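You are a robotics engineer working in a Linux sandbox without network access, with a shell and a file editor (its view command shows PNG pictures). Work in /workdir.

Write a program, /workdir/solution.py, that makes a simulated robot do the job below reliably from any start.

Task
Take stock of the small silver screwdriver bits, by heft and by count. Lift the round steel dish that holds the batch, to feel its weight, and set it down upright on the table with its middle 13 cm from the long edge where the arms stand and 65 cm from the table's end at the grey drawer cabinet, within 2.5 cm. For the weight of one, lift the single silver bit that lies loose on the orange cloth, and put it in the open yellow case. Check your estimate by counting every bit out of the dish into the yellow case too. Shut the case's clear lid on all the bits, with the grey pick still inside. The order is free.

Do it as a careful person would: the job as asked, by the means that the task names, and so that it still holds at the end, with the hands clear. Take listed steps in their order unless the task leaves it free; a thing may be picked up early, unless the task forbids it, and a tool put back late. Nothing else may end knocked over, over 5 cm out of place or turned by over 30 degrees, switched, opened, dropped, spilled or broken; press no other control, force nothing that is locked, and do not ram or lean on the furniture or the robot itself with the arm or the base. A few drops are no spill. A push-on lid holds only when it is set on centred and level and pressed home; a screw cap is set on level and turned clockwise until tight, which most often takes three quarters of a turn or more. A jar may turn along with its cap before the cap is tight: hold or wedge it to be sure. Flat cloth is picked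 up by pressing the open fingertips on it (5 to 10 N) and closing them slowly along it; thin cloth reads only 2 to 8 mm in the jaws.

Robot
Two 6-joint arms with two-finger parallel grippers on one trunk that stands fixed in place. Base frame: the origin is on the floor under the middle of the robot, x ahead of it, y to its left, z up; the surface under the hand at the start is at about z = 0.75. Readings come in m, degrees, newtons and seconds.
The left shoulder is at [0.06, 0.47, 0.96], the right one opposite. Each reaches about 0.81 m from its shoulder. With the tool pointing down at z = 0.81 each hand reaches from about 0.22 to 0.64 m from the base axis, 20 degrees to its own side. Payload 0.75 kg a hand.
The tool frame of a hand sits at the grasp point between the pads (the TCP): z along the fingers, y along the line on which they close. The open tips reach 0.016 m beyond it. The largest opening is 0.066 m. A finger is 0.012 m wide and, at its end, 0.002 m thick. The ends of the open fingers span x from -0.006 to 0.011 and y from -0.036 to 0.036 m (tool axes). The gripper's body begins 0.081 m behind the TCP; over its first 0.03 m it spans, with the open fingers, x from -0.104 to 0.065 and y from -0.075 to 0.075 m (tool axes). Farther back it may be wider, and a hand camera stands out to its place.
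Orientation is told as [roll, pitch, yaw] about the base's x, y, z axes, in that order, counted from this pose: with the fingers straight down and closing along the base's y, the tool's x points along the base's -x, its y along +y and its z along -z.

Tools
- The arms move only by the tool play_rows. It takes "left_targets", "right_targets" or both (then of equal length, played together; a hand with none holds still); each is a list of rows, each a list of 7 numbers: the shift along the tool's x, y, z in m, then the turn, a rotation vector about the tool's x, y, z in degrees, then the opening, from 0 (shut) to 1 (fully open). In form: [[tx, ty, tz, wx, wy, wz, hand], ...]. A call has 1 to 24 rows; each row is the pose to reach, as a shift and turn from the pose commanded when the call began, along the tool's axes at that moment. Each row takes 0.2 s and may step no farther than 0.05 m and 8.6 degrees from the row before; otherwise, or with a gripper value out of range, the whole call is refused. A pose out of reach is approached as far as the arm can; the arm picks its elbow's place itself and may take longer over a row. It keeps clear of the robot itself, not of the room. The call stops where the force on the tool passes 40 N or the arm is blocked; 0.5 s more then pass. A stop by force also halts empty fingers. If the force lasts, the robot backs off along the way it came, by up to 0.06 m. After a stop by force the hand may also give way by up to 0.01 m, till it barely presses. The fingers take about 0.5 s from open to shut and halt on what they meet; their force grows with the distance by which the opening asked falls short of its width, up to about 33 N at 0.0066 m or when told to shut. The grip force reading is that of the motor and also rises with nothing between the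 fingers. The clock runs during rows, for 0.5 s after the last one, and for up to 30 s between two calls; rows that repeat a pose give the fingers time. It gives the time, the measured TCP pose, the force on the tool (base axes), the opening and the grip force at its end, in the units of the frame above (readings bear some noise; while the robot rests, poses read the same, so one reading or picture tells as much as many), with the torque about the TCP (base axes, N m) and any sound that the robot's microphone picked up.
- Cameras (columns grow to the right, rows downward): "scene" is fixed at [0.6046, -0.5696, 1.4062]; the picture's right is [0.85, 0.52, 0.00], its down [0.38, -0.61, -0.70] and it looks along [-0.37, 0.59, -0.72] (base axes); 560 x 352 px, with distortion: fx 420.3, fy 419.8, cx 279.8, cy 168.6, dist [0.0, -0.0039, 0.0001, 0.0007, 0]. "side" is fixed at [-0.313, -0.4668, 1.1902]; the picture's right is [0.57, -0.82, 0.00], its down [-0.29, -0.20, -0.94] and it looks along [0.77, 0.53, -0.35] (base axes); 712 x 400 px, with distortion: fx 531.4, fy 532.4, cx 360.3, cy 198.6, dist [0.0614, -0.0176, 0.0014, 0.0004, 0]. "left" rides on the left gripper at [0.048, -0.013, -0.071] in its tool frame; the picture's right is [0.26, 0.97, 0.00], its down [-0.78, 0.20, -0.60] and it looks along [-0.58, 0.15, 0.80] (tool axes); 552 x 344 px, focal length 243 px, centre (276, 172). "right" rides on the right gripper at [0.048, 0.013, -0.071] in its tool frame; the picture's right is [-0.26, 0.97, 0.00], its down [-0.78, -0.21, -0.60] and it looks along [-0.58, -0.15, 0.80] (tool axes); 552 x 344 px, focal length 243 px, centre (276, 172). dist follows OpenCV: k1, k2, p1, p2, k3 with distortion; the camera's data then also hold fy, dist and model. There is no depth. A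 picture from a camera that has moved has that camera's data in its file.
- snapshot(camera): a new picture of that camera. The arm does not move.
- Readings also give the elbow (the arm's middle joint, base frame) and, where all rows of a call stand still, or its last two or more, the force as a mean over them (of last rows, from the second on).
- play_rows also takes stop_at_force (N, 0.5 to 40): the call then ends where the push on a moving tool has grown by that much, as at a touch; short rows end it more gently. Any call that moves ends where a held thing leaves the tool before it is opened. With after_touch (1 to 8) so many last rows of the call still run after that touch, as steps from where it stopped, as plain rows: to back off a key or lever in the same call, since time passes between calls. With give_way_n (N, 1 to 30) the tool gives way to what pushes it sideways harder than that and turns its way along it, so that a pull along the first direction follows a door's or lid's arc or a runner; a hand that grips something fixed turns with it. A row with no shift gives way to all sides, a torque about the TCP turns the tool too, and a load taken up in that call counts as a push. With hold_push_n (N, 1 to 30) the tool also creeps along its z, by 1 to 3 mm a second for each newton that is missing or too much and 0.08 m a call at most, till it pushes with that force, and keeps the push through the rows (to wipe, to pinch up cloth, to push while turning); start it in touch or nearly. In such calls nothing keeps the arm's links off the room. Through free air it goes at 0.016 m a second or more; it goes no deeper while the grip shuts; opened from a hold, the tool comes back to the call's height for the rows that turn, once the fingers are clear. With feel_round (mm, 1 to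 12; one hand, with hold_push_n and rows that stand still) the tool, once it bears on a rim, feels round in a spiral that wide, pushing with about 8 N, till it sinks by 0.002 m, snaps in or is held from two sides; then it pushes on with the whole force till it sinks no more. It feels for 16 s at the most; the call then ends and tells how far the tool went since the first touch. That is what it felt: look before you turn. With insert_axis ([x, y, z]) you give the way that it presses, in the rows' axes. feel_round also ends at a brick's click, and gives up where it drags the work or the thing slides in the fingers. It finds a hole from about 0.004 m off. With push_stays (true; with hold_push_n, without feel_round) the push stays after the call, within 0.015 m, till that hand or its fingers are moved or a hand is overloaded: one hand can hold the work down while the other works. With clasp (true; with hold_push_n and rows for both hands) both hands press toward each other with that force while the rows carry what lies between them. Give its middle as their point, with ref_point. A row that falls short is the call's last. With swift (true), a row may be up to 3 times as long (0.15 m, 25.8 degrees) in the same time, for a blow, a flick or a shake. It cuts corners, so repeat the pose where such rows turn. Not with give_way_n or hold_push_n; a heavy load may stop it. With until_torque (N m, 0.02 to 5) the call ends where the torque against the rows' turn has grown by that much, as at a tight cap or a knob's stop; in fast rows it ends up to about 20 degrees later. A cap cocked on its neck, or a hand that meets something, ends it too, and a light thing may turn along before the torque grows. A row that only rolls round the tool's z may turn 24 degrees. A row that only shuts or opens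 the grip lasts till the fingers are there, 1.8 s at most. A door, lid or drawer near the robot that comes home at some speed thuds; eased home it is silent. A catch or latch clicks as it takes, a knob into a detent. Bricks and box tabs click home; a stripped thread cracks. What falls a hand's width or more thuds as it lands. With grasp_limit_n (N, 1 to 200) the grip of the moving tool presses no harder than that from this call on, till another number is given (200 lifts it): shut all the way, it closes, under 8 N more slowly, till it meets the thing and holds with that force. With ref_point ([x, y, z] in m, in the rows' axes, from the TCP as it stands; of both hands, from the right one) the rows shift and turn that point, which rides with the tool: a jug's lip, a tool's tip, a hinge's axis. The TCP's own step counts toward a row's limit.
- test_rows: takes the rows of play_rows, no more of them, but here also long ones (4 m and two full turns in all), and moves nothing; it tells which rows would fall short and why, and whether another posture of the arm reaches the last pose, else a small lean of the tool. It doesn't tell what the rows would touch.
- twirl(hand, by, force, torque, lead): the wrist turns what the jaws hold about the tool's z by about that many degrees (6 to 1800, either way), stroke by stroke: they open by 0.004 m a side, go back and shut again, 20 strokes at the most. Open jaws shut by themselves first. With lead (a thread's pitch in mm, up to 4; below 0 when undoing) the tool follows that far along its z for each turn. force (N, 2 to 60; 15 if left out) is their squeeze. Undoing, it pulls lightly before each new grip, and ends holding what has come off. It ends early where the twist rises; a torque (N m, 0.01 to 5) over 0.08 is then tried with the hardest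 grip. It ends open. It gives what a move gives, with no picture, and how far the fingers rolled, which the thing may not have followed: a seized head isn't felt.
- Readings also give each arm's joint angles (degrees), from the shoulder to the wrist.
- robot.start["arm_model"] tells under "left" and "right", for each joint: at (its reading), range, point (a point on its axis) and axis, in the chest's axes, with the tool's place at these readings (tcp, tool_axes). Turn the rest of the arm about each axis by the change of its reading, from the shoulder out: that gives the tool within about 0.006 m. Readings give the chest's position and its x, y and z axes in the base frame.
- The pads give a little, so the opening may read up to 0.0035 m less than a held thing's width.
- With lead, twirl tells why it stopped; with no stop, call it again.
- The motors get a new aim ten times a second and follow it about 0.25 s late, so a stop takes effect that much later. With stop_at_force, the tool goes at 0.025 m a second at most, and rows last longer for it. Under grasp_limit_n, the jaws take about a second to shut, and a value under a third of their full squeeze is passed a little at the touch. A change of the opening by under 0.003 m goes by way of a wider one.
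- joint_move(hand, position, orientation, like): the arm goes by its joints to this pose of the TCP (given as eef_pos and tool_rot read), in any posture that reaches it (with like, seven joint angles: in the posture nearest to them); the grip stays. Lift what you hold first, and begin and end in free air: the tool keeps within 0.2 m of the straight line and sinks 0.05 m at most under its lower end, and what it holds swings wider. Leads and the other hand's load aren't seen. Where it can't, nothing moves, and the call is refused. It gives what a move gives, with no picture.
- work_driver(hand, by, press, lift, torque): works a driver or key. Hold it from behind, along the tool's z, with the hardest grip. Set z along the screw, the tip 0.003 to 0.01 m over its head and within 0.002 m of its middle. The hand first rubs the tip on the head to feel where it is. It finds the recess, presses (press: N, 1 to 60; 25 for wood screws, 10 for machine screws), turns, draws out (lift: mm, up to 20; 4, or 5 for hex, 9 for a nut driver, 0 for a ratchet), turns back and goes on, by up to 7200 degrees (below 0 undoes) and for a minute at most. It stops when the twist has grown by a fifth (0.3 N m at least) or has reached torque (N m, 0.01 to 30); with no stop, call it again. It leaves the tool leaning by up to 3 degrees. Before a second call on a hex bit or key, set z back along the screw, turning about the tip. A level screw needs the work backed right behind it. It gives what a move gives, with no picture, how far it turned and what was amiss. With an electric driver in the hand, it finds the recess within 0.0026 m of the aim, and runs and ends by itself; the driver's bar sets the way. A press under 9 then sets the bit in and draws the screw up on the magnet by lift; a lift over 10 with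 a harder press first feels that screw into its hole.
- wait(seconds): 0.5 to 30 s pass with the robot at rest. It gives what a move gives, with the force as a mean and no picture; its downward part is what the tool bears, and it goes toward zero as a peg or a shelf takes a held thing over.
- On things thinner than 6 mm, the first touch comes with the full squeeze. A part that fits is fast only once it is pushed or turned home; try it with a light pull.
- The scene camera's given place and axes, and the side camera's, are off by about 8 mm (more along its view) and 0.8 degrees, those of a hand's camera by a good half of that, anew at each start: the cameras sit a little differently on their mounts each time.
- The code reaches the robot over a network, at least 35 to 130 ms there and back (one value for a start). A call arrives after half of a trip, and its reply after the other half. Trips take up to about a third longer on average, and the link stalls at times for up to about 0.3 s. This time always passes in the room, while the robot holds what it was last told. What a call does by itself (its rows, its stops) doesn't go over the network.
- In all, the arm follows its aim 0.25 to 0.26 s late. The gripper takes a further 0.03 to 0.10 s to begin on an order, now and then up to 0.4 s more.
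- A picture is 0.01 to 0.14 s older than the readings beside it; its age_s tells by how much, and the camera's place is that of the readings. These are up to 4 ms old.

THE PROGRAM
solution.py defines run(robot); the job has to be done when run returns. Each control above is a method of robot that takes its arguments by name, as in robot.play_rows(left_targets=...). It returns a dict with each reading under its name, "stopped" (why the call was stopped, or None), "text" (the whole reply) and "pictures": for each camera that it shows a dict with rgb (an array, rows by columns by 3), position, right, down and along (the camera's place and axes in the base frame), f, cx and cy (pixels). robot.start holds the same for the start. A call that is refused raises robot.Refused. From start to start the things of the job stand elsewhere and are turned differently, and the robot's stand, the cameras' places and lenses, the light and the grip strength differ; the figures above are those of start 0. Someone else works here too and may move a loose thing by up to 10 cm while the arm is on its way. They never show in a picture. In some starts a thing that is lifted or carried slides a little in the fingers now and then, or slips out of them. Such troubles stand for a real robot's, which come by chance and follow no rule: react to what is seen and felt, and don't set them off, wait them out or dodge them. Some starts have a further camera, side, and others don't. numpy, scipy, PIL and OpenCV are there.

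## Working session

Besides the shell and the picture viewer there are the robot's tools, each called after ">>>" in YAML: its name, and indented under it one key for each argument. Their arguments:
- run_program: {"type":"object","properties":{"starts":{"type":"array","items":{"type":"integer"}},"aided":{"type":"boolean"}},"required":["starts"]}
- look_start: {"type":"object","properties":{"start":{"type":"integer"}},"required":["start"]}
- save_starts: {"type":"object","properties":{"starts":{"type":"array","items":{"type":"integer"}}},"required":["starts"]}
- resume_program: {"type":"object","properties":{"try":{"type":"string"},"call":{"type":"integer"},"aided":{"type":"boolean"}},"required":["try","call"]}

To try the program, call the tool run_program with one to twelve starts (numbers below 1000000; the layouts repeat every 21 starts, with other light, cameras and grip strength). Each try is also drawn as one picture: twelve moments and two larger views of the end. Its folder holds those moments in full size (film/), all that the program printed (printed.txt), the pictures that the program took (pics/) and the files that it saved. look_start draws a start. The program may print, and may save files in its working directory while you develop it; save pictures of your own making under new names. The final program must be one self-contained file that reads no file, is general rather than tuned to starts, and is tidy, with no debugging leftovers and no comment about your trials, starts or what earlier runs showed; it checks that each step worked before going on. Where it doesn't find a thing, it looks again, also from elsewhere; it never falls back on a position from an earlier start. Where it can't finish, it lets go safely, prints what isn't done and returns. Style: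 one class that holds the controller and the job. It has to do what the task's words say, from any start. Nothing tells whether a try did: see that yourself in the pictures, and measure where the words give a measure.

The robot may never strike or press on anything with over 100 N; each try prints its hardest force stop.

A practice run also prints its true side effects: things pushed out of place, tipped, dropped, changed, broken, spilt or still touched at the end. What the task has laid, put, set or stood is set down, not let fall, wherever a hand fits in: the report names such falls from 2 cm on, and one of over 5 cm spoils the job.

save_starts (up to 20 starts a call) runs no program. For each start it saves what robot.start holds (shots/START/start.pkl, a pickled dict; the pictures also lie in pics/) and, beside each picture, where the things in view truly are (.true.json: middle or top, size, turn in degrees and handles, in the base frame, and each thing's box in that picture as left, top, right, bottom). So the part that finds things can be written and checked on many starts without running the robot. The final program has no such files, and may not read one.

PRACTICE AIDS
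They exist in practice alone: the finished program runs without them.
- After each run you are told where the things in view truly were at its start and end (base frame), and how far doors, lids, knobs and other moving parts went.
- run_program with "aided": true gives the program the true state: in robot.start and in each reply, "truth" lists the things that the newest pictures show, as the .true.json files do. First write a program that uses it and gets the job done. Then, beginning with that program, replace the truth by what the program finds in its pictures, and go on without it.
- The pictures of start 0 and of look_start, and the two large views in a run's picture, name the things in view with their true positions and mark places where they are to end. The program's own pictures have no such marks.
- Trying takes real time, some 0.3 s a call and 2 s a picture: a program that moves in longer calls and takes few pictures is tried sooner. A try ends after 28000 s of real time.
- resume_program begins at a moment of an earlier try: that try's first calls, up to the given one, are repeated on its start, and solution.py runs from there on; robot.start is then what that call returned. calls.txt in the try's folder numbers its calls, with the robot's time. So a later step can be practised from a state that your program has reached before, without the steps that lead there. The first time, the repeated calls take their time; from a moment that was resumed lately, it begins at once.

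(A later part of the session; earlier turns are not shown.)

View /workdir/view/a.png

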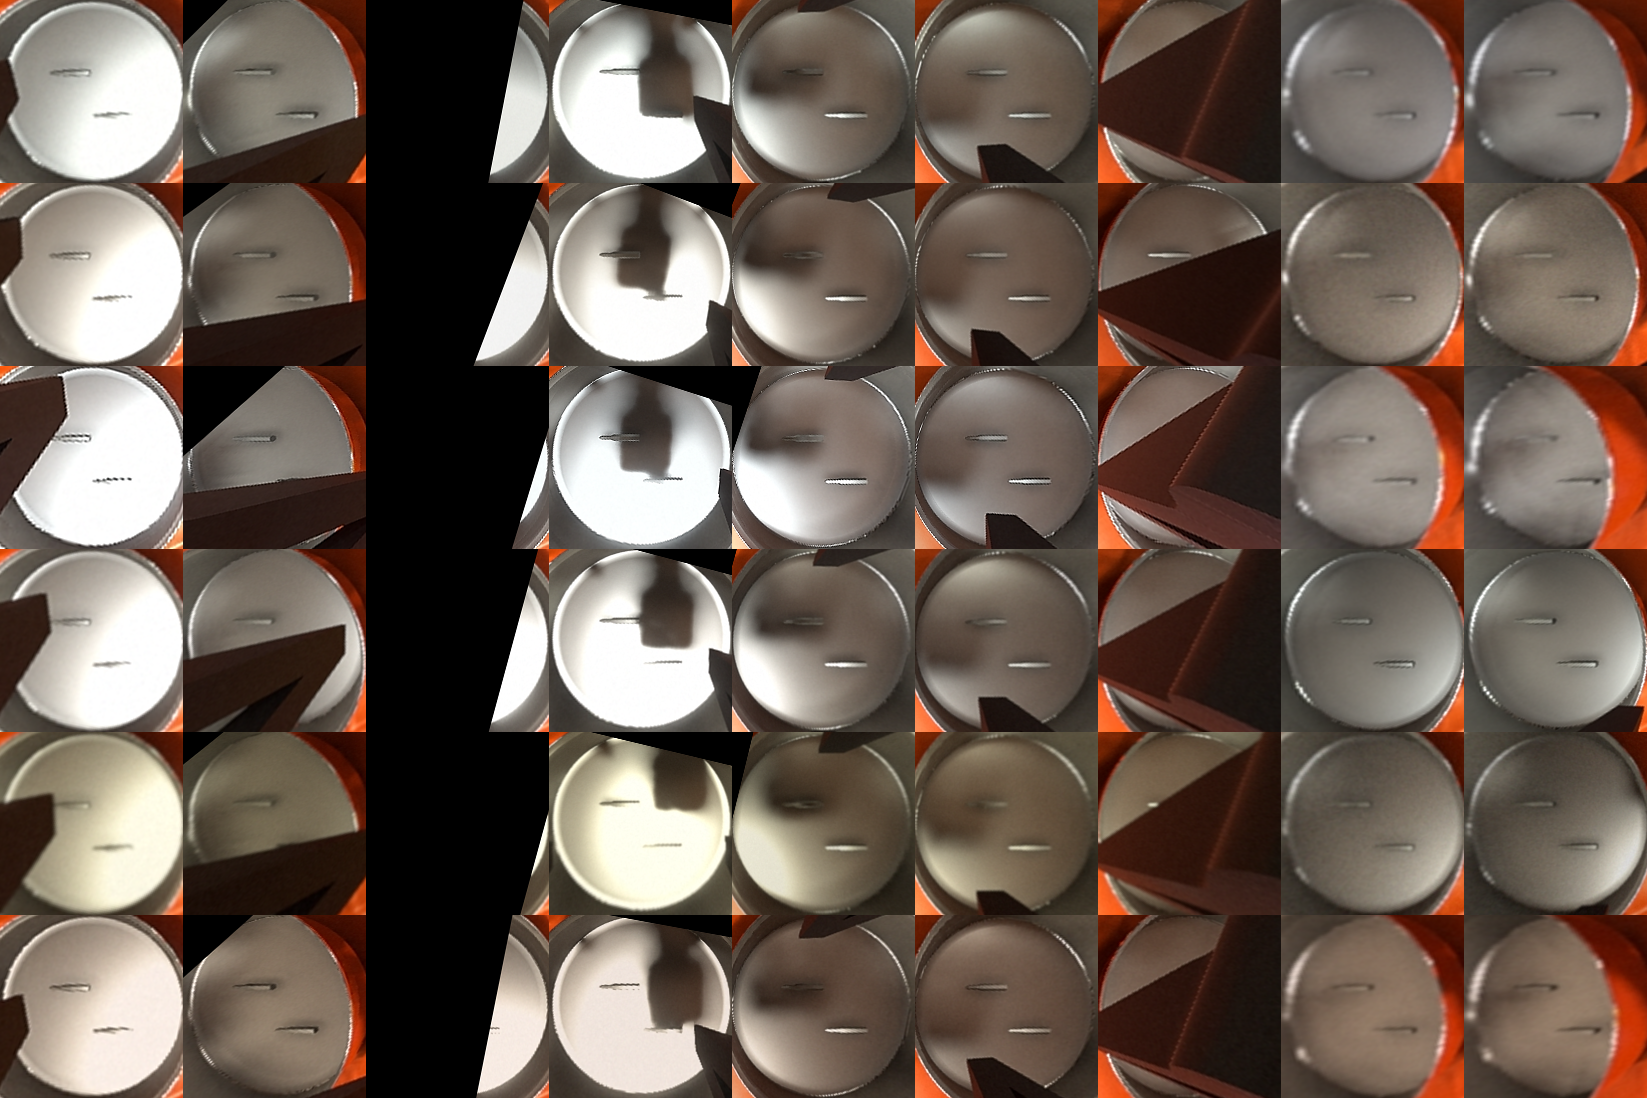

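View /workdir/view/b.png

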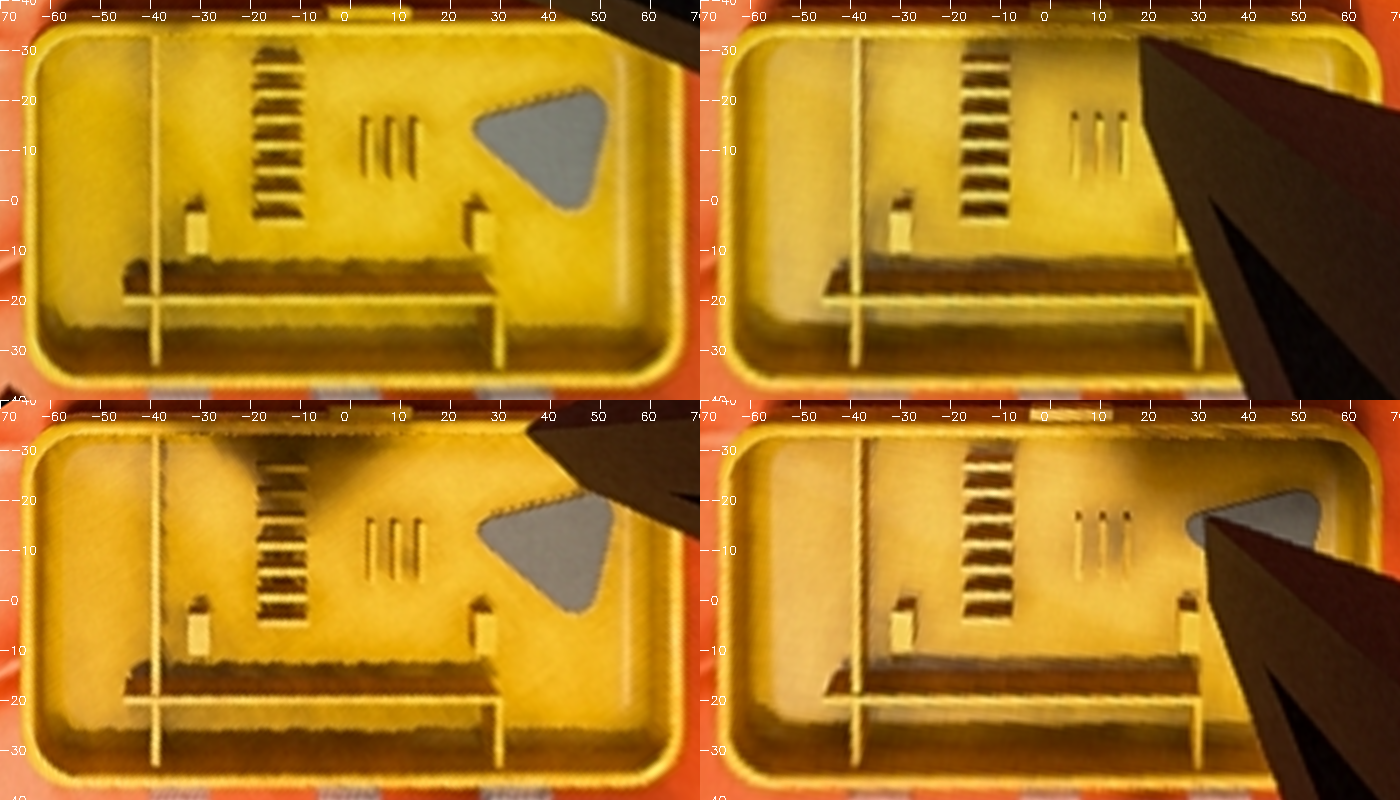

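```bash
cd /workdir; mkdir -p src; cat > src/a_head.py <<'E'
"""Take stock of the screwdriver bits: heft the dish and one bit, count all bits into the case, shut it.

The hand cameras do all the finding. Every picture is matched against the outlines of the table, the case and
the dish; a Kalman filter turns these matches into the places of the things and into the errors of each arm's
readings. Poses are those of the middle of the fingertips: [x, y, z, yaw, roll, pitch], in metres and degrees.
"""
from itertools import product
from types import SimpleNamespace

import cv2
import numpy as np
from scipy.ndimage import map_coordinates
from scipy.optimize import least_squares
from scipy.spatial.transform import Rotation

# The robot.
HANDS = ("right", "left")
SIDE = {"right": -1.0, "left": 1.0}
JOINTS = [0, 1, 3, 4, 5, 6]
DOWN = np.diag([-1.0, 1.0, -1.0])
TIP = np.array([0.003, 0.0, 0.016])  # middle of the fingertips, tool frame
FULL_GAP = 0.066
WRIST_TO_TIP = 0.216
STRETCH = 0.588  # farthest that the wrist is taken from the shoulder
JOINT_DRAG = np.radians([0.19, 0.0, 0.35, 0.25, 0.22, 0.2])  # how far a joint trails its command
SHOULDER_LAG = np.radians([[0, 1.7, -0.4, 0, 0.4, 0], [0, -0.5, -0.1, 0, 0.05, 0]])  # rising, sinking

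# The things. The case's axes: u towards the hinge, v along it.
TABLE_Z = 0.75
GOAL_ON_TABLE = np.array([0.13, 0.65])
DISH_RADIUS, DISH_RIM_Z, DISH_FLOOR_Z, DISH_FLOOR_RADIUS = 0.075, 0.792, 0.7635, 0.055
CASE_HALF, CASE_CORNER, CASE_RIM_Z, CASE_FLOOR_Z = np.array([0.036, 0.0653]), 0.011, 0.761, 0.754
CASE_RIBS = [((-0.030, -0.039), (0.030, -0.039)), ((0.0195, -0.035), (0.0195, 0.027))]
BIT_LENGTH, BIT_WIDTH = 0.028, 0.004

# The filter's state: for each arm six joint offsets and the shift and tilt of its base; x, y, yaw of each thing.
STATE = {"right": slice(0, 12), "left": slice(12, 24),
         "table": slice(24, 27), "case": slice(27, 30), "dish": slice(30, 33)}
ARM_SIGMA = np.r_[np.radians([1.0, 0.4, 0.6, 2.6, 2.2, 2.4]), [0.004] * 3, np.radians([0.3] * 3)]
VIEW_SIGMA = np.r_[[0.0005] * 3, np.radians([0.13] * 3)]  # what is left to each single picture


class GiveUp(Exception):
    """A step cannot be done."""


def turn(vector):
    """Rotation matrix of a rotation vector in radians."""
    return cv2.Rodrigues(np.array(vector, float))[0]


def turn_of(matrix):
    return Rotation.from_matrix(matrix).as_rotvec()


def tool_axes(pose):
    return Rotation.from_euler("ZXY", pose[3:6], degrees=True).as_matrix() @ DOWN


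def heading(angle):
    return np.array([np.cos(angle), np.sin(angle)])


def to_world(place, points):
    """Points given in the axes of a thing that lies at place = (x, y, yaw), in the base frame."""
    c, s = heading(place[2])
    return np.asarray(points) @ np.array([[c, s], [-s, c]]) + place[:2]


def to_local(place, points):
    c, s = heading(place[2])
    return (np.asarray(points) - place[:2]) @ np.array([[c, -s], [s, c]])


def at_height(points, z):
    points = np.asarray(points, float)
    return np.concatenate([points, np.full(points.shape[:-1] + (1,), z)], axis=-1)


def wrap(angle, period):
    return (angle + period / 2) % period - period / 2


def outline(thing):
    """Points along a thing's outline in its own axes, their outward normals and their height."""
    if thing == "dish":
        normals = heading(np.linspace(0, 2 * np.pi, 90, endpoint=False)).T
        return DISH_RADIUS * normals, normals, DISH_RIM_Z
    if thing == "table":
        run = np.arange(0.02, 1.1, 0.012)[:, None]
        return (np.vstack([run * [0, 1], run[:60] * [1, 0]]),
                np.array([[-1.0, 0]] * len(run) + [[0, -1.0]] * 60), TABLE_Z)
    core = CASE_HALF - CASE_CORNER
    quarter = ([((core[0], v), (1, 0)) for v in np.linspace(0.016, core[1], 11)]
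               + [((u, core[1]), (0, 1)) for u in np.linspace(0.002, core[0], 8)]
               + [(core, heading(a)) for a in np.radians([22, 45, 68])])
    cores, normals = np.vstack([np.array(quarter) * s for s in product((1, -1), repeat=2)]).transpose(1, 0, 2)
    return cores + CASE_CORNER * normals, normals, CASE_RIM_Z


def finger_edges(gap, side):
    """Start, run and outward sense in the picture of the three edges that outline a finger (tool frame)."""
    near, far = np.array([0.009, side * gap / 2, 0.016]), np.array([-0.0014, side * gap / 2, 0.016])
    return [(near, far - near, -side),
            (far, 0.030 * np.array([-0.352, side * 0.094, -1]), -side),
            (near, 0.022 * np.array([0.173, side * 0.521, -1]), side)]


def project(camera, points):
    """Pixel and depth of points; camera holds position, axes (right, down, along as columns), f and centre."""
    local = (points - camera.position) @ camera.axes
    return camera.centre + camera.f * local[..., :2] / np.maximum(local[..., 2:], 1e-3), local[..., 2]


def sample(image, pixels, outside=0.0):
    return map_coordinates(image, [pixels[..., 1], pixels[..., 0]], order=1, cval=outside, output=np.float32)


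def find_edges(image, pixels, normals, window):
    """Along each normal, the place of the steepest fall of the image, and that fall over one pixel."""
    steps = np.arange(-window - 1, window + 1.01, 0.5)
    profile = sample(image, pixels[:, None] + steps[:, None] * normals[:, None], np.nan)
    fall = np.nan_to_num(profile[:, :-2] - profile[:, 2:])
    rows, peak = np.arange(len(fall)), fall[:, 1:-1].argmax(1) + 1
    before, best, after = fall[rows, peak - 1], fall[rows, peak], fall[rows, peak + 1]
    offset = steps[peak + 1] + 0.25 * np.clip((before - after) / np.minimum(before - 2 * best + after, -1e-9), -1, 1)
    return pixels + offset[:, None] * normals, best


def picture_normals(camera, points, tangents):
    """Pixels of points on a curve and the unit normals of the curve's image there."""
    pixels = project(camera, points)[0]
    run = project(camera, points + 1e-4 * tangents)[0] - pixels
    run /= np.linalg.norm(run, axis=1, keepdims=True) + 1e-12
    return pixels, run[:, ::-1] * [1, -1]


def grid(centre, half, step):
    """A square raster of x, y round centre: rows run along x, columns along y."""
    ticks = np.arange(-round(half / step), round(half / step) + 1) * step
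    return np.stack(np.meshgrid(ticks + centre[0], ticks + centre[1], indexing="ij"), axis=-1)


def correlate(image, kernel):
    return cv2.filter2D(np.float32(image), -1, np.float32(kernel), borderType=cv2.BORDER_CONSTANT)


def peak_of(score):
    return np.unravel_index(np.argmax(score), score.shape)


E
cat > src/b_core.py <<'E'
class Stocktaker:
    """Controller, eyes and job."""

    def __init__(self, robot):
        self.robot = robot
        self.reading = robot.start
        self.state = np.zeros(33)
        self.covariance = np.diag(np.r_[ARM_SIGMA, ARM_SIGMA, [0.3, 0.3, 0.1], [0.3, 0.3, 1] * 2] ** 2)
        self.seen = set()
        self.hinge_votes = 0.0
        self.views = []
        self.arms = {hand: self.make_arm(hand) for hand in HANDS}
        for hand in HANDS:
            self.take_readings(hand)
            self.adopt_command(hand, lag=0.0)

    # ------------------------------------------------------------------ kinematics

    def make_arm(self, hand):
        start = self.robot.start
        model, picture = start["arm_model"][hand], start["pictures"][hand]
        chest = np.array(start["chest position"])
        axes = np.array(model["axis"])[JOINTS]
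        position, tool = self.read_tool(hand)
        lens, lens_axes = self.read_camera(picture)
        return SimpleNamespace(
            zero=np.radians(model["at"])[JOINTS], limits=np.radians(model["range"])[JOINTS],
            points=np.array(model["point"])[JOINTS] + chest, axes=axes / np.linalg.norm(axes, axis=1)[:, None],
            tcp=np.array(model["tcp"]) + chest, tool=Rotation.from_matrix(np.array(model["tool_axes"]).T).as_matrix(),
            shoulder=np.array(model["point"][1]) + chest,
            mount=(tool.T @ (lens - position), tool.T @ lens_axes), mount_error=np.zeros(6),
            joints=None, command=None, slip=np.zeros(6), lag=SHOULDER_LAG.copy(), opening=FULL_GAP)

    def read_tool(self, hand):
        axes = Rotation.from_euler("xyz", self.reading[hand + "_tool_rot"], degrees=True).as_matrix() @ DOWN
        return np.array(self.reading[hand + "_eef_pos"]), axes

    @staticmethod
    def read_camera(picture):
        axes = np.column_stack([picture["right"], picture["down"], picture["along"]])
        return np.array(picture["position"]), Rotation.from_matrix(axes).as_matrix()

    def forward(self, hand, joints):
        """TCP, tool axes and Jacobian at these joint angles."""
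        arm = self.arms[hand]
        rotation, shift, axes, points = np.eye(3), np.zeros(3), [], []
        for axis, point, angle in zip(arm.axes, arm.points, joints - arm.zero):
            axes.append(rotation @ axis)
            points.append(rotation @ point + shift)
            rotation = rotation @ turn(axis * angle)
            shift = points[-1] - rotation @ point
        tcp = rotation @ arm.tcp + shift
        return tcp, rotation @ arm.tool, np.vstack([np.cross(axes, tcp - points).T, np.transpose(axes)])

    def inverse(self, hand, tcp, tool, joints):
        """Joint angles near the given ones that put the tool there, or None."""
        for _ in range(40):
            now, axes, jacobian = self.forward(hand, joints)
            error = np.r_[tcp - now, turn_of(tool @ axes.T)]
            if np.abs(error).max() < 2e-6:
                return joints
            step = np.linalg.solve(jacobian.T @ jacobian + 1e-6 * np.eye(6), jacobian.T @ error)
            joints = joints + step * min(1.0, 0.4 / np.abs(step).max())
        return None

    def true_tool(self, hand, joints, state=None):
        """Where the tool truly is when the motors read these angles."""
        errors = (self.state if state is None else state)[STATE[hand]]
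        tcp, tool, _ = self.forward(hand, joints + errors[:6])
        tilt, shoulder = turn(errors[9:]), self.arms[hand].shoulder
        return shoulder + tilt @ (tcp - shoulder) + errors[6:9], tilt @ tool

    def joints_for(self, hand, pose, near=None):
        """Motor angles that truly put the fingertips at pose, or None."""
        arm, errors, tool = self.arms[hand], self.state[STATE[hand]], tool_axes(pose)
        if near is None:
            reach = pose[:2] - arm.shoulder[:2]
            bearing = np.arctan2(reach[1], reach[0])
            near = np.array([-SIDE[hand] * bearing, 0.5, 1.1, 0, 1.4, SIDE[hand] * (np.radians(pose[3]) - bearing)])
        tilt = turn(errors[9:])
        tcp = arm.shoulder + tilt.T @ (pose[:3] - tool @ TIP - errors[6:9] - arm.shoulder)
        joints = self.inverse(hand, tcp, tilt.T @ tool, near + errors[:6])
        return None if joints is None else joints - errors[:6]

    def stretch(self, hand, pose):
        return np.linalg.norm(pose[:3] - WRIST_TO_TIP * tool_axes(pose)[:, 2] - self.arms[hand].shoulder)

    def reaches(self, hand, pose):
        if self.stretch(hand, pose) > STRETCH:
            return False
        joints, limits = self.joints_for(hand, pose), self.arms[hand].limits
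        return joints is not None and (joints > limits[:, 0] + 0.06).all() and (joints < limits[:, 1] - 0.06).all()

    def pose(self, hand):
        """The true pose of the fingertips, with the yaw counted as the wrist has turned."""
        joints = self.arms[hand].joints
        tcp, tool = self.true_tool(hand, joints)
        angles = Rotation.from_matrix(tool @ DOWN).as_euler("ZXY", degrees=True)
        wound = np.degrees(SIDE[hand] * (joints[5] - joints[0]))
        angles[0] = wound + wrap(angles[0] - wound, 360)
        return np.r_[tcp + tool @ TIP, angles]

    # ------------------------------------------------------------------ motion

    def take_readings(self, hand):
        angles = np.radians(self.reading[hand + "_joint angles"])[JOINTS]
        joints = self.inverse(hand, *self.read_tool(hand), angles)
        self.arms[hand].joints = angles if joints is None else joints

    def gap(self, hand):
        return self.reading[hand + "_finger_gap"]

    @staticmethod
    def expected_lag(arm, slip):
        """Reading less command for each joint; slip tells which way (-1 to 1) each joint last moved."""
        sinking = (slip[1] + 1) / 2
        return (1 - sinking) * arm.lag[0] + sinking * arm.lag[1] - JOINT_DRAG * slip

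    def adopt_command(self, hand, lag):
        arm = self.arms[hand]
        arm.command = self.forward(hand, arm.joints - lag)[:2]

    def play(self, hand, commands, opening, **options):
        """Play commanded tool poses; False if the robot cut them short."""
        arm = self.arms[hand]
        arm.opening = opening
        for first in range(0, len(commands), 24):
            part, (origin, axes) = commands[first:first + 24], arm.command
            rows = [np.r_[axes.T @ (tcp - origin), np.degrees(turn_of(axes.T @ tool)), opening / FULL_GAP].tolist()
                    for tcp, tool in part]
            self.reading = self.robot.play_rows(**{hand + "_targets": rows}, **options)
            self.take_readings(hand)
            arm.command = part[-1]
            if self.reading["stopped"] or "out of reach" in self.reading["text"]:
                self.adopt_command(hand, self.expected_lag(arm, arm.slip))
                return False
        return True

    def move(self, hand, *poses, opening=None, speed=0.15, rest=0, free=True, **options):
        """Take the fingertips along straight lines through poses, leading each joint by its friction.

        A free move ends in the air, so what the arm then lags tells its friction."""
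        arm = self.arms[hand]
        last, joints, slip, commands = self.pose(hand), arm.joints, arm.slip, [arm.command]
        for pose in poses:
            change = np.array(pose, float) - last
            count = int(max(np.linalg.norm(change[:3]) / (0.2 * speed), np.linalg.norm(change[3:]) / 7.0)) + 1
            for share in np.arange(1, count + 1) / count:
                target = self.joints_for(hand, last + share * change, joints)
                if target is None:
                    raise GiveUp("a pose is out of the arm's reach")
                slip, joints = np.clip(slip + (target - joints) / 0.0025, -1, 1), target
                commands += self.steps(commands[-1], self.forward(hand, joints - self.expected_lag(arm, slip))[:2])
            last = last + change
        arm.slip = slip
        done = self.play(hand, commands[1:] + commands[-1:] * rest, arm.opening if opening is None else opening,
                         **options)
        commanded = self.inverse(hand, *arm.command, arm.joints)
        if done and free and commanded is not None:
            surprise = arm.joints - commanded - self.expected_lag(arm, slip)
            arm.lag += np.outer([0.8 - 0.2 * slip[1], 0.8 + 0.2 * slip[1]], surprise)
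        return done

    @staticmethod
    def steps(start, end):
        """Commands from start to end, each within the limits of a row."""
        shift, twist = end[0] - start[0], turn_of(end[1] @ start[1].T)
        count = int(max(np.linalg.norm(shift) / 0.048, np.degrees(np.linalg.norm(twist)) / 8.4)) + 1
        return [(start[0] + shift * k / count, turn(twist * k / count) @ start[1]) for k in range(1, count + 1)]

    def grip(self, hand, opening, **options):
        return self.play(hand, [self.arms[hand].command], opening, **options)

    # ------------------------------------------------------------------ pictures and calibration

    def look(self, hand, things=("table", "case", "dish")):
        """Take a picture with that hand's camera and learn from it."""
        view = self.make_view(hand, self.robot.snapshot(camera=hand)["pictures"][hand])
        self.learn(view, things)
        return view

    def make_view(self, hand, picture):
        arm = self.arms[hand]
        lens, axes = self.read_camera(picture)
        tool = axes @ arm.mount[1].T
        joints = self.inverse(hand, lens - tool @ arm.mount[0], tool, arm.joints)
        rgb = cv2.GaussianBlur(picture["rgb"].astype(np.float32) / 255, (0, 0), 0.6)
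        return SimpleNamespace(hand=hand, rgb=rgb, f=picture["f"], centre=np.array([picture["cx"], picture["cy"]]),
                               joints=arm.joints if joints is None else joints, gap=self.gap(hand),
                               position=None, axes=None, clear=None, found={})

    def on_tool(self, view, error=None):
        """The view's camera in the tool frame."""
        arm = self.arms[view.hand]
        error = arm.mount_error if error is None else error
        return SimpleNamespace(position=arm.mount[0] + error[:3], axes=turn(error[3:]) @ arm.mount[1],
                               f=view.f, centre=view.centre)

    def aim(self, view, state, own=np.zeros(6)):
        """Set the view's camera pose from a state of the filter and the picture's own small error."""
        tcp, tool = self.true_tool(view.hand, view.joints, state)
        camera = self.on_tool(view)
        view.position, view.axes = tcp + tool @ camera.position + own[:3], turn(own[3:]) @ tool @ camera.axes

    def find_fingers(self, views):
        """Fit the camera's seat on the hand to the outline of the open fingers."""
        edges = finger_edges(FULL_GAP, -1) + finger_edges(FULL_GAP, 1)
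        shares = np.linspace(0.15, 0.85, 8)
        points = np.array([start + share * run for start, run, _ in edges for share in shares])
        tangents = np.array([sense * run / np.linalg.norm(run) for _, run, sense in edges for _ in shares])
        shades = [-np.minimum(view.rgb[..., 0], 0.6) for view in views]
        camera = self.on_tool(views[0], np.zeros(6))
        normals = picture_normals(camera, points, tangents)[1]
        shifts = np.array(list(product(np.arange(-0.012, 0.0121, 0.001), repeat=3)))
        pixels = project(camera, points - shifts[:, None])[0]
        contrast = sum(sample(shade, pixels - 2 * normals) - sample(shade, pixels + 2 * normals) for shade in shades)
        error = np.r_[shifts[contrast.sum(1).argmax()], 0, 0, 0]
        sigma = np.r_[[0.004] * 3, np.radians([0.25] * 3)]
        for window in (4, 2):
            pixels = project(self.on_tool(views[0], error), points)[0]
            found = [find_edges(shade, pixels, normals, window) for shade in shades]

            def misfit(scaled):
                pixels = project(self.on_tool(views[0], scaled * sigma), points)[0]
                return np.concatenate([((pixels - edge) * normals).sum(1)[fall > 0.06] for edge, fall in found]
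                                      + [0.4 * scaled])

            error = least_squares(misfit, error / sigma, loss="soft_l1", f_scale=0.5).x * sigma
        self.arms[views[0].hand].mount_error = error

    def clear_of_fingers(self, view):
        """1 where the picture shows the room, 0 where it may show the hand's own fingers."""
        clear = np.ones(view.rgb.shape[:2], np.uint8)
        camera = self.on_tool(view)
        for side in (-1, 1):
            (near, tip, _), (far, inner, _), (_, outer, _) = finger_edges(view.gap, side)
            wedge = [near, far, far + 2.2 * inner, near + 2.8 * outer, near + 2.8 * outer + [0, -side * 0.03, 0]]
            root = [[x, side * (view.gap / 2 + y), z] for x, y, z in
                    [(0.021, 0.002, -0.030), (0.024, 0.030, -0.030), (0.022, 0.050, -0.050), (0.020, 0.002, -0.062),
                     (-0.025, 0.050, -0.062), (-0.025, 0.006, -0.062)]]
            for corners in (wedge, root):
                hull = cv2.convexHull(np.round(project(camera, np.array(corners))[0]).astype(np.int32))
                cv2.fillConvexPoly(clear, hull, 0)
        return cv2.erode(clear, np.ones((7, 7)), borderValue=0).astype(np.float32)

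    @staticmethod
    def colours(view):
        """Masks of cloth, yellow and grey; hues are counted from the cloth's, as cameras have a colour cast."""
        hue, saturation, value = cv2.split(cv2.cvtColor(view.rgb, cv2.COLOR_RGB2HSV))
        hue = wrap(hue, 360)
        orange = (view.clear > 0) & (saturation > 0.6) & (value > 0.35) & (hue > 5) & (hue < 26)
        hue -= np.median(hue[orange]) if orange.sum() > 500 else 17.0
        gloss = (saturation < 0.72) & (value > 0.85) & (hue < 20)
        cloth = (hue > -18) & ((hue < 6.5) | gloss) & (saturation > np.where(value > 0.85, 0.22, 0.55))
        yellow = (hue > 17) & (hue < 52) & (saturation > 0.4) & (value > 0.25) & ~cloth
        return {"cloth": cloth, "yellow": yellow, "grey": (saturation < 0.45) & ~cloth}

    @staticmethod
    def from_above(view, places, z, *images):
        """Which of the places on the level z the view shows, and each image as seen there."""
        pixels, depth = project(view, at_height(places, z))
        known = (sample(view.clear, pixels) > 0.99) & (depth > 0.02)
        known &= np.linalg.norm(places - view.position[:2], axis=-1) < 2.2 * (view.position[2] - z)
        return [known] + [sample(np.float32(image), pixels) * known for image in images]

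    def spot_dish(self, view, masks):
        """A grey disc with cloth all round it."""
        places = grid(view.position, 0.45, 0.003)
        known, grey, cloth = self.from_above(view, places, DISH_RIM_Z, masks["grey"], masks["cloth"])
        radius = np.linalg.norm(grid((0, 0), 0.1, 0.003), axis=-1)
        disc, band = radius < DISH_RADIUS, np.abs(radius - DISH_RADIUS + 0.008) < 0.008
        ring = np.abs(radius - DISH_RADIUS - 0.009) < 0.008
        inner, outer = correlate(known, band) / band.sum(), correlate(known, ring) / ring.sum()
        filled = correlate(grey, disc) / np.maximum(correlate(known, disc), 1)
        rim, around = correlate(grey, band) / band.sum(), correlate(cloth, ring) / ring.sum()
        score = np.where((filled > 0.7) & (np.minimum(inner, outer) > 0.36), 2 * (rim + around) - inner - outer, 0)
        best = peak_of(score)
        if score[best] > 0 and rim[best] > 0.7 * inner[best] and around[best] > 0.62 * outer[best]:
            return np.r_[places[best], 0.0]
        return None

    def spot_case(self, view, masks):
        """A yellow rectangle of the case's size with cloth round it."""
        places = grid(view.position, 0.45, 0.004)
        known, yellow, cloth = self.from_above(view, places, CASE_RIM_Z, masks["yellow"], masks["cloth"])
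        radius = np.linalg.norm(grid((0, 0), 0.11, 0.004), axis=-1)
        rough = np.minimum(correlate(yellow, radius < 0.05), correlate(cloth, (radius > 0.07) & (radius < 0.11)))
        if rough.max() < 100:
            return None
        places = grid(places[peak_of(rough)], 0.13, 0.002)
        known, yellow, cloth = self.from_above(view, places, CASE_RIM_Z, masks["yellow"], masks["cloth"])
        tries = []
        for yaw in np.radians(np.arange(-90, 90, 4)):
            beyond = (np.abs(to_local(np.array([0, 0, yaw]), grid((0, 0), 0.09, 0.002))) - CASE_HALF).max(-1)
            box, ring = beyond < 0, (beyond > 0) & (beyond < 0.012)
            score = correlate(yellow - cloth, box) + correlate(cloth - yellow, ring)
            tries.append((score.max(), yaw, peak_of(score), box, ring))
        _, yaw, best, box, ring = max(tries, key=lambda one: one[0])
        shown, filled = correlate(known, box)[best], correlate(yellow, box)[best]
        edged = correlate(cloth, ring)[best] > max(0.55 * correlate(known, ring)[best], 0.3 * ring.sum())
        return np.r_[places[best], yaw] if shown > 0.55 * box.sum() and filled > 0.55 * shown and edged else None

    def spot_table(self, view, masks):
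        """Lines (point, direction) of the near edge and of the right end, as far as the view shows them."""
        places = grid(view.position, 0.45, 0.003)
        known, cloth = self.from_above(view, places, TABLE_Z, masks["cloth"])
        cloth = cv2.morphologyEx(np.uint8(cloth > 0.5), cv2.MORPH_OPEN, np.ones((5, 5))) > 0
        lines = {}
        for axis in (0, 1):
            first = np.expand_dims(cloth.argmax(axis), axis)
            shown = (first > 4) & np.take_along_axis(known, np.maximum(first - 4, 0), axis)
            border = np.take_along_axis(places, first[..., None], axis)[shown]
            if len(border) < 30:
                continue
            normals = heading(axis * np.pi / 2 + np.radians(np.arange(-16, 16.1, 0.5)))
            levels = border @ normals
            support = (np.abs(levels[:, None] - levels[None]) < 0.003).sum(1)
            point, best = peak_of(support)
            outside = places[cloth] @ normals[:, best] < levels[point, best] - 0.01
            if support[point, best] >= 28 and outside.mean() < 0.05:
                lines[axis] = (border[np.abs(levels[:, best] - levels[point, best]) < 0.003], normals[:, best])
        return lines

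    def match(self, view, thing, place, window, part=slice(None)):
        """Outline points of the thing (own axes), the edges found near them in the picture, and the normals."""
        red, green, blue = cv2.split(view.rgb)
        image = {"table": red - green, "case": green - blue, "dish": blue - red}[thing]
        points, normals, z = outline(thing)
        points, normals = points[part], normals[part]
        world = at_height(to_world(place, points), z)
        tangents = at_height(to_world(place * [0, 0, 1], normals[:, ::-1] * [1, -1]), 0)
        pixels, normals = picture_normals(view, world, tangents)
        edges, fall = find_edges(image, pixels, normals, window)
        good = (fall > 0.04) & (sample(view.clear, edges) > 0.99) & (sample(view.clear, pixels) > 0.99)
        good &= np.linalg.norm(world - view.position, axis=1) < 2.4 * (view.position[2] - z)
        return SimpleNamespace(thing=thing, points=points[good], z=z, edges=edges[good], normals=normals[good])

    def match_table_line(self, view, axis, border, normal):
        """Match the part of the table's outline that a spotted line shows."""
        yaw = np.arctan2(normal[1], normal[0]) - axis * np.pi / 2
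        corner = self.state[STATE["table"]][:2]
        place = np.r_[corner + normal * ((border - corner) @ normal).mean(), yaw]
        points, normals, _ = outline("table")
        span = to_local(place, border)[:, 1 - axis]
        part = (normals[:, axis] < 0) & (points[:, 1 - axis] > span.min()) & (points[:, 1 - axis] < span.max())
        return self.match(view, "table", place, 5, part)

    def solve(self, view, matches, prior, covariance, start, tolerance):
        """Iterated, robust Kalman update; the last six numbers of the state are the picture's own error."""
        def misfit(state):
            self.aim(view, state, state[33:])
            return np.concatenate([((project(view, at_height(to_world(state[STATE[m.thing]], m.points), m.z))[0]
                                     - m.edges) * m.normals).sum(1) for m in matches])

        active = np.r_[STATE[view.hand], 24:39]
        sigma = np.concatenate([np.full(len(m.points), 3.0 if m.thing == "table" else 1.6) for m in matches])
        information, state = np.linalg.inv(covariance), start
        for scale in tolerance:
            error = misfit(state)
            jacobian = np.zeros((len(error), 39))
            for index in active:
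                jacobian[:, index] = (misfit(state + 1e-6 * np.eye(39)[index]) - error) / 1e-6
            weighted = jacobian.T / (sigma ** 2 * (1 + (error / scale) ** 2))
            total = information + weighted @ jacobian
            state = state + np.linalg.solve(total, information @ (prior - state) - weighted @ error)
        return state, np.linalg.inv(total), misfit(state)

    def learn(self, view, things):
        """Find the things in the view; update their places and the arm's calibration."""
        view.clear = self.clear_of_fingers(view)
        self.aim(view, self.state)
        masks, matches = self.colours(view), []
        view.masks = masks
        prior = np.r_[self.state, np.zeros(6)]
        firm = np.diag(np.r_[np.zeros(33), VIEW_SIGMA ** 2])
        firm[:33, :33] = self.covariance + np.diag(np.r_[ARM_SIGMA, ARM_SIGMA, np.zeros(9)] * 0.02) ** 2
        loose, start = firm.copy(), prior.copy()
        for thing, spot in (("case", self.spot_case), ("dish", self.spot_dish)):
            place = spot(view, masks) if thing in things else None
            if place is not None:
                known = prior[STATE[thing]]
                place[2] = known[2] + wrap(place[2] - known[2], np.pi)
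                match = self.match(view, thing, place, 4 + 0.004 * view.f / (view.position[2] - TABLE_Z))
                if len(match.points) >= 25:
                    matches.append(match)
                    start[STATE[thing]] = place
                    loose[STATE[thing], STATE[thing]] += np.diag([0.1, 0.1, 0.7]) ** 2
        spotted = [match.thing for match in matches]
        if "table" in things:
            matches += self.table_matches(view, masks, prior, start)
        if matches:
            self.fuse(view, matches, spotted, prior, firm, loose, start)
        view.found = {thing: self.place(thing) for thing in spotted}
        if "case" in spotted:
            self.vote_on_hinge(view)
        self.views.append(view)

    def table_matches(self, view, masks, prior, start):
        matches = []
        for axis, (border, normal) in self.spot_table(view, masks).items():
            name, level = ("edge", "end")[axis], np.median(border[:, axis])
            if name not in self.seen:
                prior[24 + axis] = start[24 + axis] = self.state[24 + axis] = level
            elif np.median(np.abs(to_local(self.place("table"), border)[:, axis])) > 0.06:
                continue
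            if name == "edge" and "end" not in self.seen:
                prior[25] = start[25] = self.state[25] = min(self.state[25], border[:, 1].min())
            self.seen.add(name)
            matches.append((axis, border, normal))
        return [self.match_table_line(view, *line) for line in matches]

    def fuse(self, view, matches, spotted, prior, firm, loose, start):
        """Fit with the things free to have moved, then hold those that have not."""
        state, covariance, _ = self.solve(view, matches, prior, loose, start, (100, 30, 8, 3))
        for window in (5, 3):
            matches = [match for match in matches if match.thing == "table"]
            matches += [self.match(view, thing, state[STATE[thing]], window) for thing in spotted]
            state, covariance, _ = self.solve(view, matches, prior, loose, state, (2, 1))
        for thing in spotted:
            own = STATE[thing]
            slack = np.diag([0.0004, 0.0004, 0.003]) ** 2
            shift = state[own] - prior[own]
            moved = shift @ np.linalg.solve(firm[own, own] + covariance[own, own] + 4 * slack, shift) > 14
            firm[own, own] = loose[own, own] if moved or thing not in self.seen else firm[own, own] + slack
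            if moved and thing == "case":
                self.hinge_votes = np.clip(self.hinge_votes, 0, 0.5)
            self.seen.add(thing)
        state, covariance, view.misfit = self.solve(view, matches, prior, firm, state, (2, 1, 1))
        self.state, self.covariance = state[:33], covariance[:33, :33]

    def place(self, thing):
        return self.state[STATE[thing]].copy()

    def vote_on_hinge(self, view):
        """The ribs in the case tell which long side bears the hinge."""
        strength = []
        for sense in (1, -1):
            ridges = []
            for start, end in sense * np.array(CASE_RIBS):
                across = (end - start)[::-1] / np.linalg.norm(end - start)
                strip = np.linspace(start, end, 30)[:, None] + np.arange(-0.004, 0.0041, 0.0005)[:, None] * across
                known, green = self.from_above(view, to_world(self.place("case"), strip), CASE_RIM_Z - 0.002,
                                               view.rgb[..., 1])
                green = green[known.all(1)]
                if len(green) > 8:
                    ridges.append(np.median(2 * green[:, 4:-4] - green[:, :-8] - green[:, 8:], axis=0).max())
            strength.append(np.mean(ridges) if ridges else np.nan)
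        self.hinge_votes += np.nan_to_num((strength[0] - strength[1]) / (np.abs(strength).sum() + 0.05))
        if self.hinge_votes < 0:
            self.hinge_votes *= -1
            self.state[STATE["case"]][2] = wrap(self.place("case")[2] + np.pi, 2 * np.pi)

E
cat > dev/replay.py <<'E'
import sys,time,pickle,numpy as np,cv2
from types import SimpleNamespace
np.set_printoptions(suppress=True,linewidth=200,precision=2,formatter={'float':lambda v:'%6.1f'%v})
src=''.join(open(f).read() for f in('src/a_head.py','src/b_core.py'));exec(compile(src,'core','exec'))
def overlay(J,v):
    im=(v.rgb[:,:,::-1]*255).astype(np.uint8).copy()
    cs,_=cv2.findContours(np.uint8(v.clear),cv2.RETR_LIST,cv2.CHAIN_APPROX_NONE);cv2.drawContours(im,cs,-1,(255,0,255),1)
    for t in('table','case','dish'):
        p,n,z=outline(t);u,d=project(v,at_height(to_world(J.place(t),p),z))
        for a in u[(d>0.02)&(np.abs(u).max(1)<2000)]:cv2.circle(im,tuple(np.round(a).astype(int).tolist()),1,(0,255,0) if t in v.found or t=='table' else (255,128,0),-1)
    return im
if __name__=='__main__':
  ims=[]
  for s in map(int,sys.argv[1:]):
    L=pickle.load(open(f'runs/004_start{s}/log.pkl','rb'));J=Stocktaker(SimpleNamespace(start=L[0]))
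    d=np.array([t for t in L[0]['truth'] if t['name'][:5]=='steel'][0]['centre'][:2])
    for r in L:
        if 'taken' not in r: continue
        h=r['tag'][:-1];J.reading=r;J.take_readings(h);t=time.time();v=J.make_view(h,r['pictures'][h])
        if r['tag'][-1]=='0':
            v0=J.make_view(h,L[0]['pictures'][h]);J.find_fingers([v0,v]);print(J.arms[h].mount_error*[1e3,1e3,1e3,57,57,57])
        J.learn(v,('table','case','dish'))
        m=getattr(v,'misfit',np.zeros(1))
        print(s,'%7s'%r['tag'],'%-18s'%list(v.found),'tab',(J.place('table')-[*(d+[-.144,-.3]),0])*[1e3,1e3,57],'case',(J.place('case')-[*(d+[.0205,.19]),0])*[1e3,1e3,57],'dish',(J.place('dish')[:2]-d)*1e3,len(m),'%.2f'%np.median(np.abs(m)),'%.1f %.1fs'%(J.hinge_votes,time.time()-t))
        if r['tag'] in('right0','right3','right8','left0','left3','left8'):ims.append(overlay(J,v))
  cv2.imwrite('view/a.png',np.vstack([np.hstack(ims[k:k+3]) for k in range(0,min(len(ims),12),3)]))
E
python3 dev/replay.py 3 8
```

```text
[  -7.6   -0.1    1.7   -0.1   -0.2    0.2]
3  right0 ['dish']           tab [   6.5   46.0    0.9] case [-400.5   60.0    0.0] dish [   2.1    2.7] 94 0.42 0.0 0.6s
3  right1 ['case']           tab [  -1.9   45.8    0.7] case [  -8.3    9.4    1.0] dish [  -4.2    6.5] 75 0.11 0.9 0.5s
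3  right2 ['case']           tab [  -4.5   45.8    0.5] case [  -9.4   11.9    0.6] dish [  -6.0    9.6] 79 0.14 1.8 0.4s
3  right3 ['case']           tab [  -1.2   45.9    1.0] case [  -9.2   12.8    1.1] dish [  -5.3   11.6] 42 0.08 2.6 0.5s
3  right4 ['case']           tab [  -3.3  385.2    0.5] case [  -6.1    7.9    0.5] dish [  -4.9    7.7] 118 0.20 3.5 0.5s
3  right5 ['dish']           tab [  -1.0  383.8    0.5] case [  -3.9    6.4    0.5] dish [  -2.4    6.5] 50 0.14 3.5 0.2s
3  right6 ['case', 'dish']   tab [  -0.2  383.3    0.5] case [  -3.7    5.7    0.5] dish [  -1.9    6.7] 143 0.15 4.3 0.5s
3  right7 ['case', 'dish']   tab [  -0.5  383.0    0.6] case [  -4.3    5.2    0.6] dish [  -2.2    6.9] 183 0.23 5.0 0.5s
3  right8 []                 tab [  -0.5  383.0    0.6] case [  -4.3    5.2    0.6] dish [  -2.2    6.9] 1 0.00 5.0 0.1s
3  right9 ['case']           tab [  -0.6  382.8    0.6] case [  -4.3    5.5    0.6] dish [  -2.2    6.5] 65 0.14 5.9 0.5s
[   1.3    3.4   -1.1   -0.4    0.1   -0.2]
3   left0 ['case']           tab [  -1.0  380.3    0.6] case [  -4.5    3.1    0.5] dish [  -2.7    4.2] 71 0.23 6.8 0.8s
3   left1 ['case']           tab [  -9.9  383.9    1.2] case [ -15.6    9.2    0.8] dish [ -12.5   10.0] 65 0.39 7.6 0.5s
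3   left2 ['case']           tab [  -9.2  382.1    1.2] case [ -14.7    7.3    0.8] dish [ -11.8    8.1] 70 0.41 8.5 0.5s
3   left3 []                 tab [  -9.2  382.1    1.2] case [ -14.7    7.3    0.8] dish [ -11.8    8.1] 1 0.00 8.5 0.4s
3   left4 ['case']           tab [  -7.0  380.3    1.1] case [ -12.7    6.4    0.7] dish [  -9.3    6.0] 82 0.31 9.3 0.5s
3   left5 ['case']           tab [  -5.8  380.3    1.0] case [ -11.5    6.4    0.5] dish [  -8.0    5.8] 58 0.19 10.1 0.5s
3   left6 ['case', 'dish']   tab [  -8.5  381.0    0.9] case [ -12.5    3.2    0.5] dish [ -11.1    7.5] 134 0.74 10.9 0.5s
3   left7 ['dish']           tab [  -8.9  380.2    0.9] case [ -12.4    2.6    0.6] dish [ -11.8    6.9] 63 0.52 10.9 0.5s
3   left8 ['case']           tab [  -7.0  382.1    0.8] case [  -9.3    4.2    0.4] dish [ -10.0    8.4] 55 0.35 11.7 0.5s
3   left9 ['case']           tab [  -6.7  382.2    0.8] case [  -9.1    3.9    0.4] dish [  -9.5    8.5] 63 0.14 12.6 0.5s
[  -4.3   -1.5    3.5    0.1    0.2   -0.0]
8  right0 ['dish']           tab [-186.0  400.0    0.0] case [-350.5  -90.0    0.0] dish [  16.0   -4.4] 57 0.23 0.0 0.8s
8  right1 ['case']           tab [-186.0  400.0    0.0] case [  15.8   -5.7    0.9] dish [  12.8   -1.0] 70 0.12 0.7 0.5s
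8  right2 ['case']           tab [-186.0  400.0    0.0] case [  18.9   -4.3   -0.1] dish [  13.2    0.5] 81 0.19 1.5 0.5s
8  right3 ['case']           tab [-186.0  400.0    0.0] case [  19.7   -4.8   -1.3] dish [  10.8   -0.6] 51 0.22 2.2 0.4s
8  right4 ['case']           tab [-185.3  376.0   -0.8] case [  19.0   -6.7   -1.6] dish [   9.3   -2.8] 102 0.31 2.9 0.4s
8  right5 ['dish']           tab [-185.4  376.6   -0.6] case [  21.9   -5.1   -1.6] dish [  13.8   -2.1] 51 0.36 2.9 0.5s
8  right6 ['case', 'dish']   tab [-185.5  376.0   -0.4] case [  19.0   -4.5   -1.3] dish [  14.1   -2.3] 124 0.32 3.5 0.5s
8  right7 ['case', 'dish']   tab [  24.4  374.6   -0.4] case [  17.8   -6.0   -1.3] dish [  14.0   -4.7] 159 0.28 4.1 0.6s
8  right8 []                 tab [  24.4  374.6   -0.4] case [  17.8   -6.0   -1.3] dish [  14.0   -4.7] 1 0.00 4.1 0.1s
8  right9 ['case']           tab [  24.2  373.1    0.0] case [  14.8   -3.9   -0.9] dish [  12.7   -3.5] 64 0.23 4.8 0.4s
[  -2.1   -0.5   -3.3    0.0    0.2   -0.1]
8   left0 ['case', 'dish']   tab [  23.8  372.0    0.8] case [   4.3   -0.2   -0.1] dish [   5.1    0.9] 114 0.35 5.4 0.6s
8   left1 ['case']           tab [ -34.4  373.8    1.0] case [   3.2    1.6    0.1] dish [   4.2    2.4] 82 0.27 6.2 0.4s
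8   left2 ['case']           tab [ -39.4  374.2    1.0] case [   3.0    2.2    0.1] dish [   4.0    2.9] 81 0.28 7.0 0.3s
8   left3 ['case', 'dish']   tab [ -37.9  373.5    1.0] case [   4.0    0.5    0.3] dish [   4.2    2.4] 88 0.26 7.8 0.4s
8   left4 ['dish']           tab [  -3.0  374.1    0.6] case [   4.3   -1.6    0.1] dish [   4.3    0.1] 84 0.32 7.8 0.2s
8   left5 ['dish']           tab [  -2.3  374.3    0.5] case [   5.0   -1.5    0.1] dish [   4.5   -0.6] 43 0.28 7.8 0.4s
8   left6 ['dish']           tab [  -2.2  373.7    0.6] case [   4.6   -1.7    0.1] dish [   4.8   -0.7] 59 0.30 7.8 0.2s
8   left7 ['dish']           tab [  -2.3  373.8    0.6] case [   4.6   -1.5    0.1] dish [   4.7   -0.6] 73 0.26 7.8 0.2s
8   left8 []                 tab [  -2.3  373.8    0.6] case [   4.6   -1.5    0.1] dish [   4.7   -0.6] 1 0.00 7.8 0.3s
8   left9 ['case']           tab [  -3.2  373.9    0.6] case [   4.0   -1.4    0.2] dish [   4.5   -0.4] 66 0.30 8.6 0.4s
```

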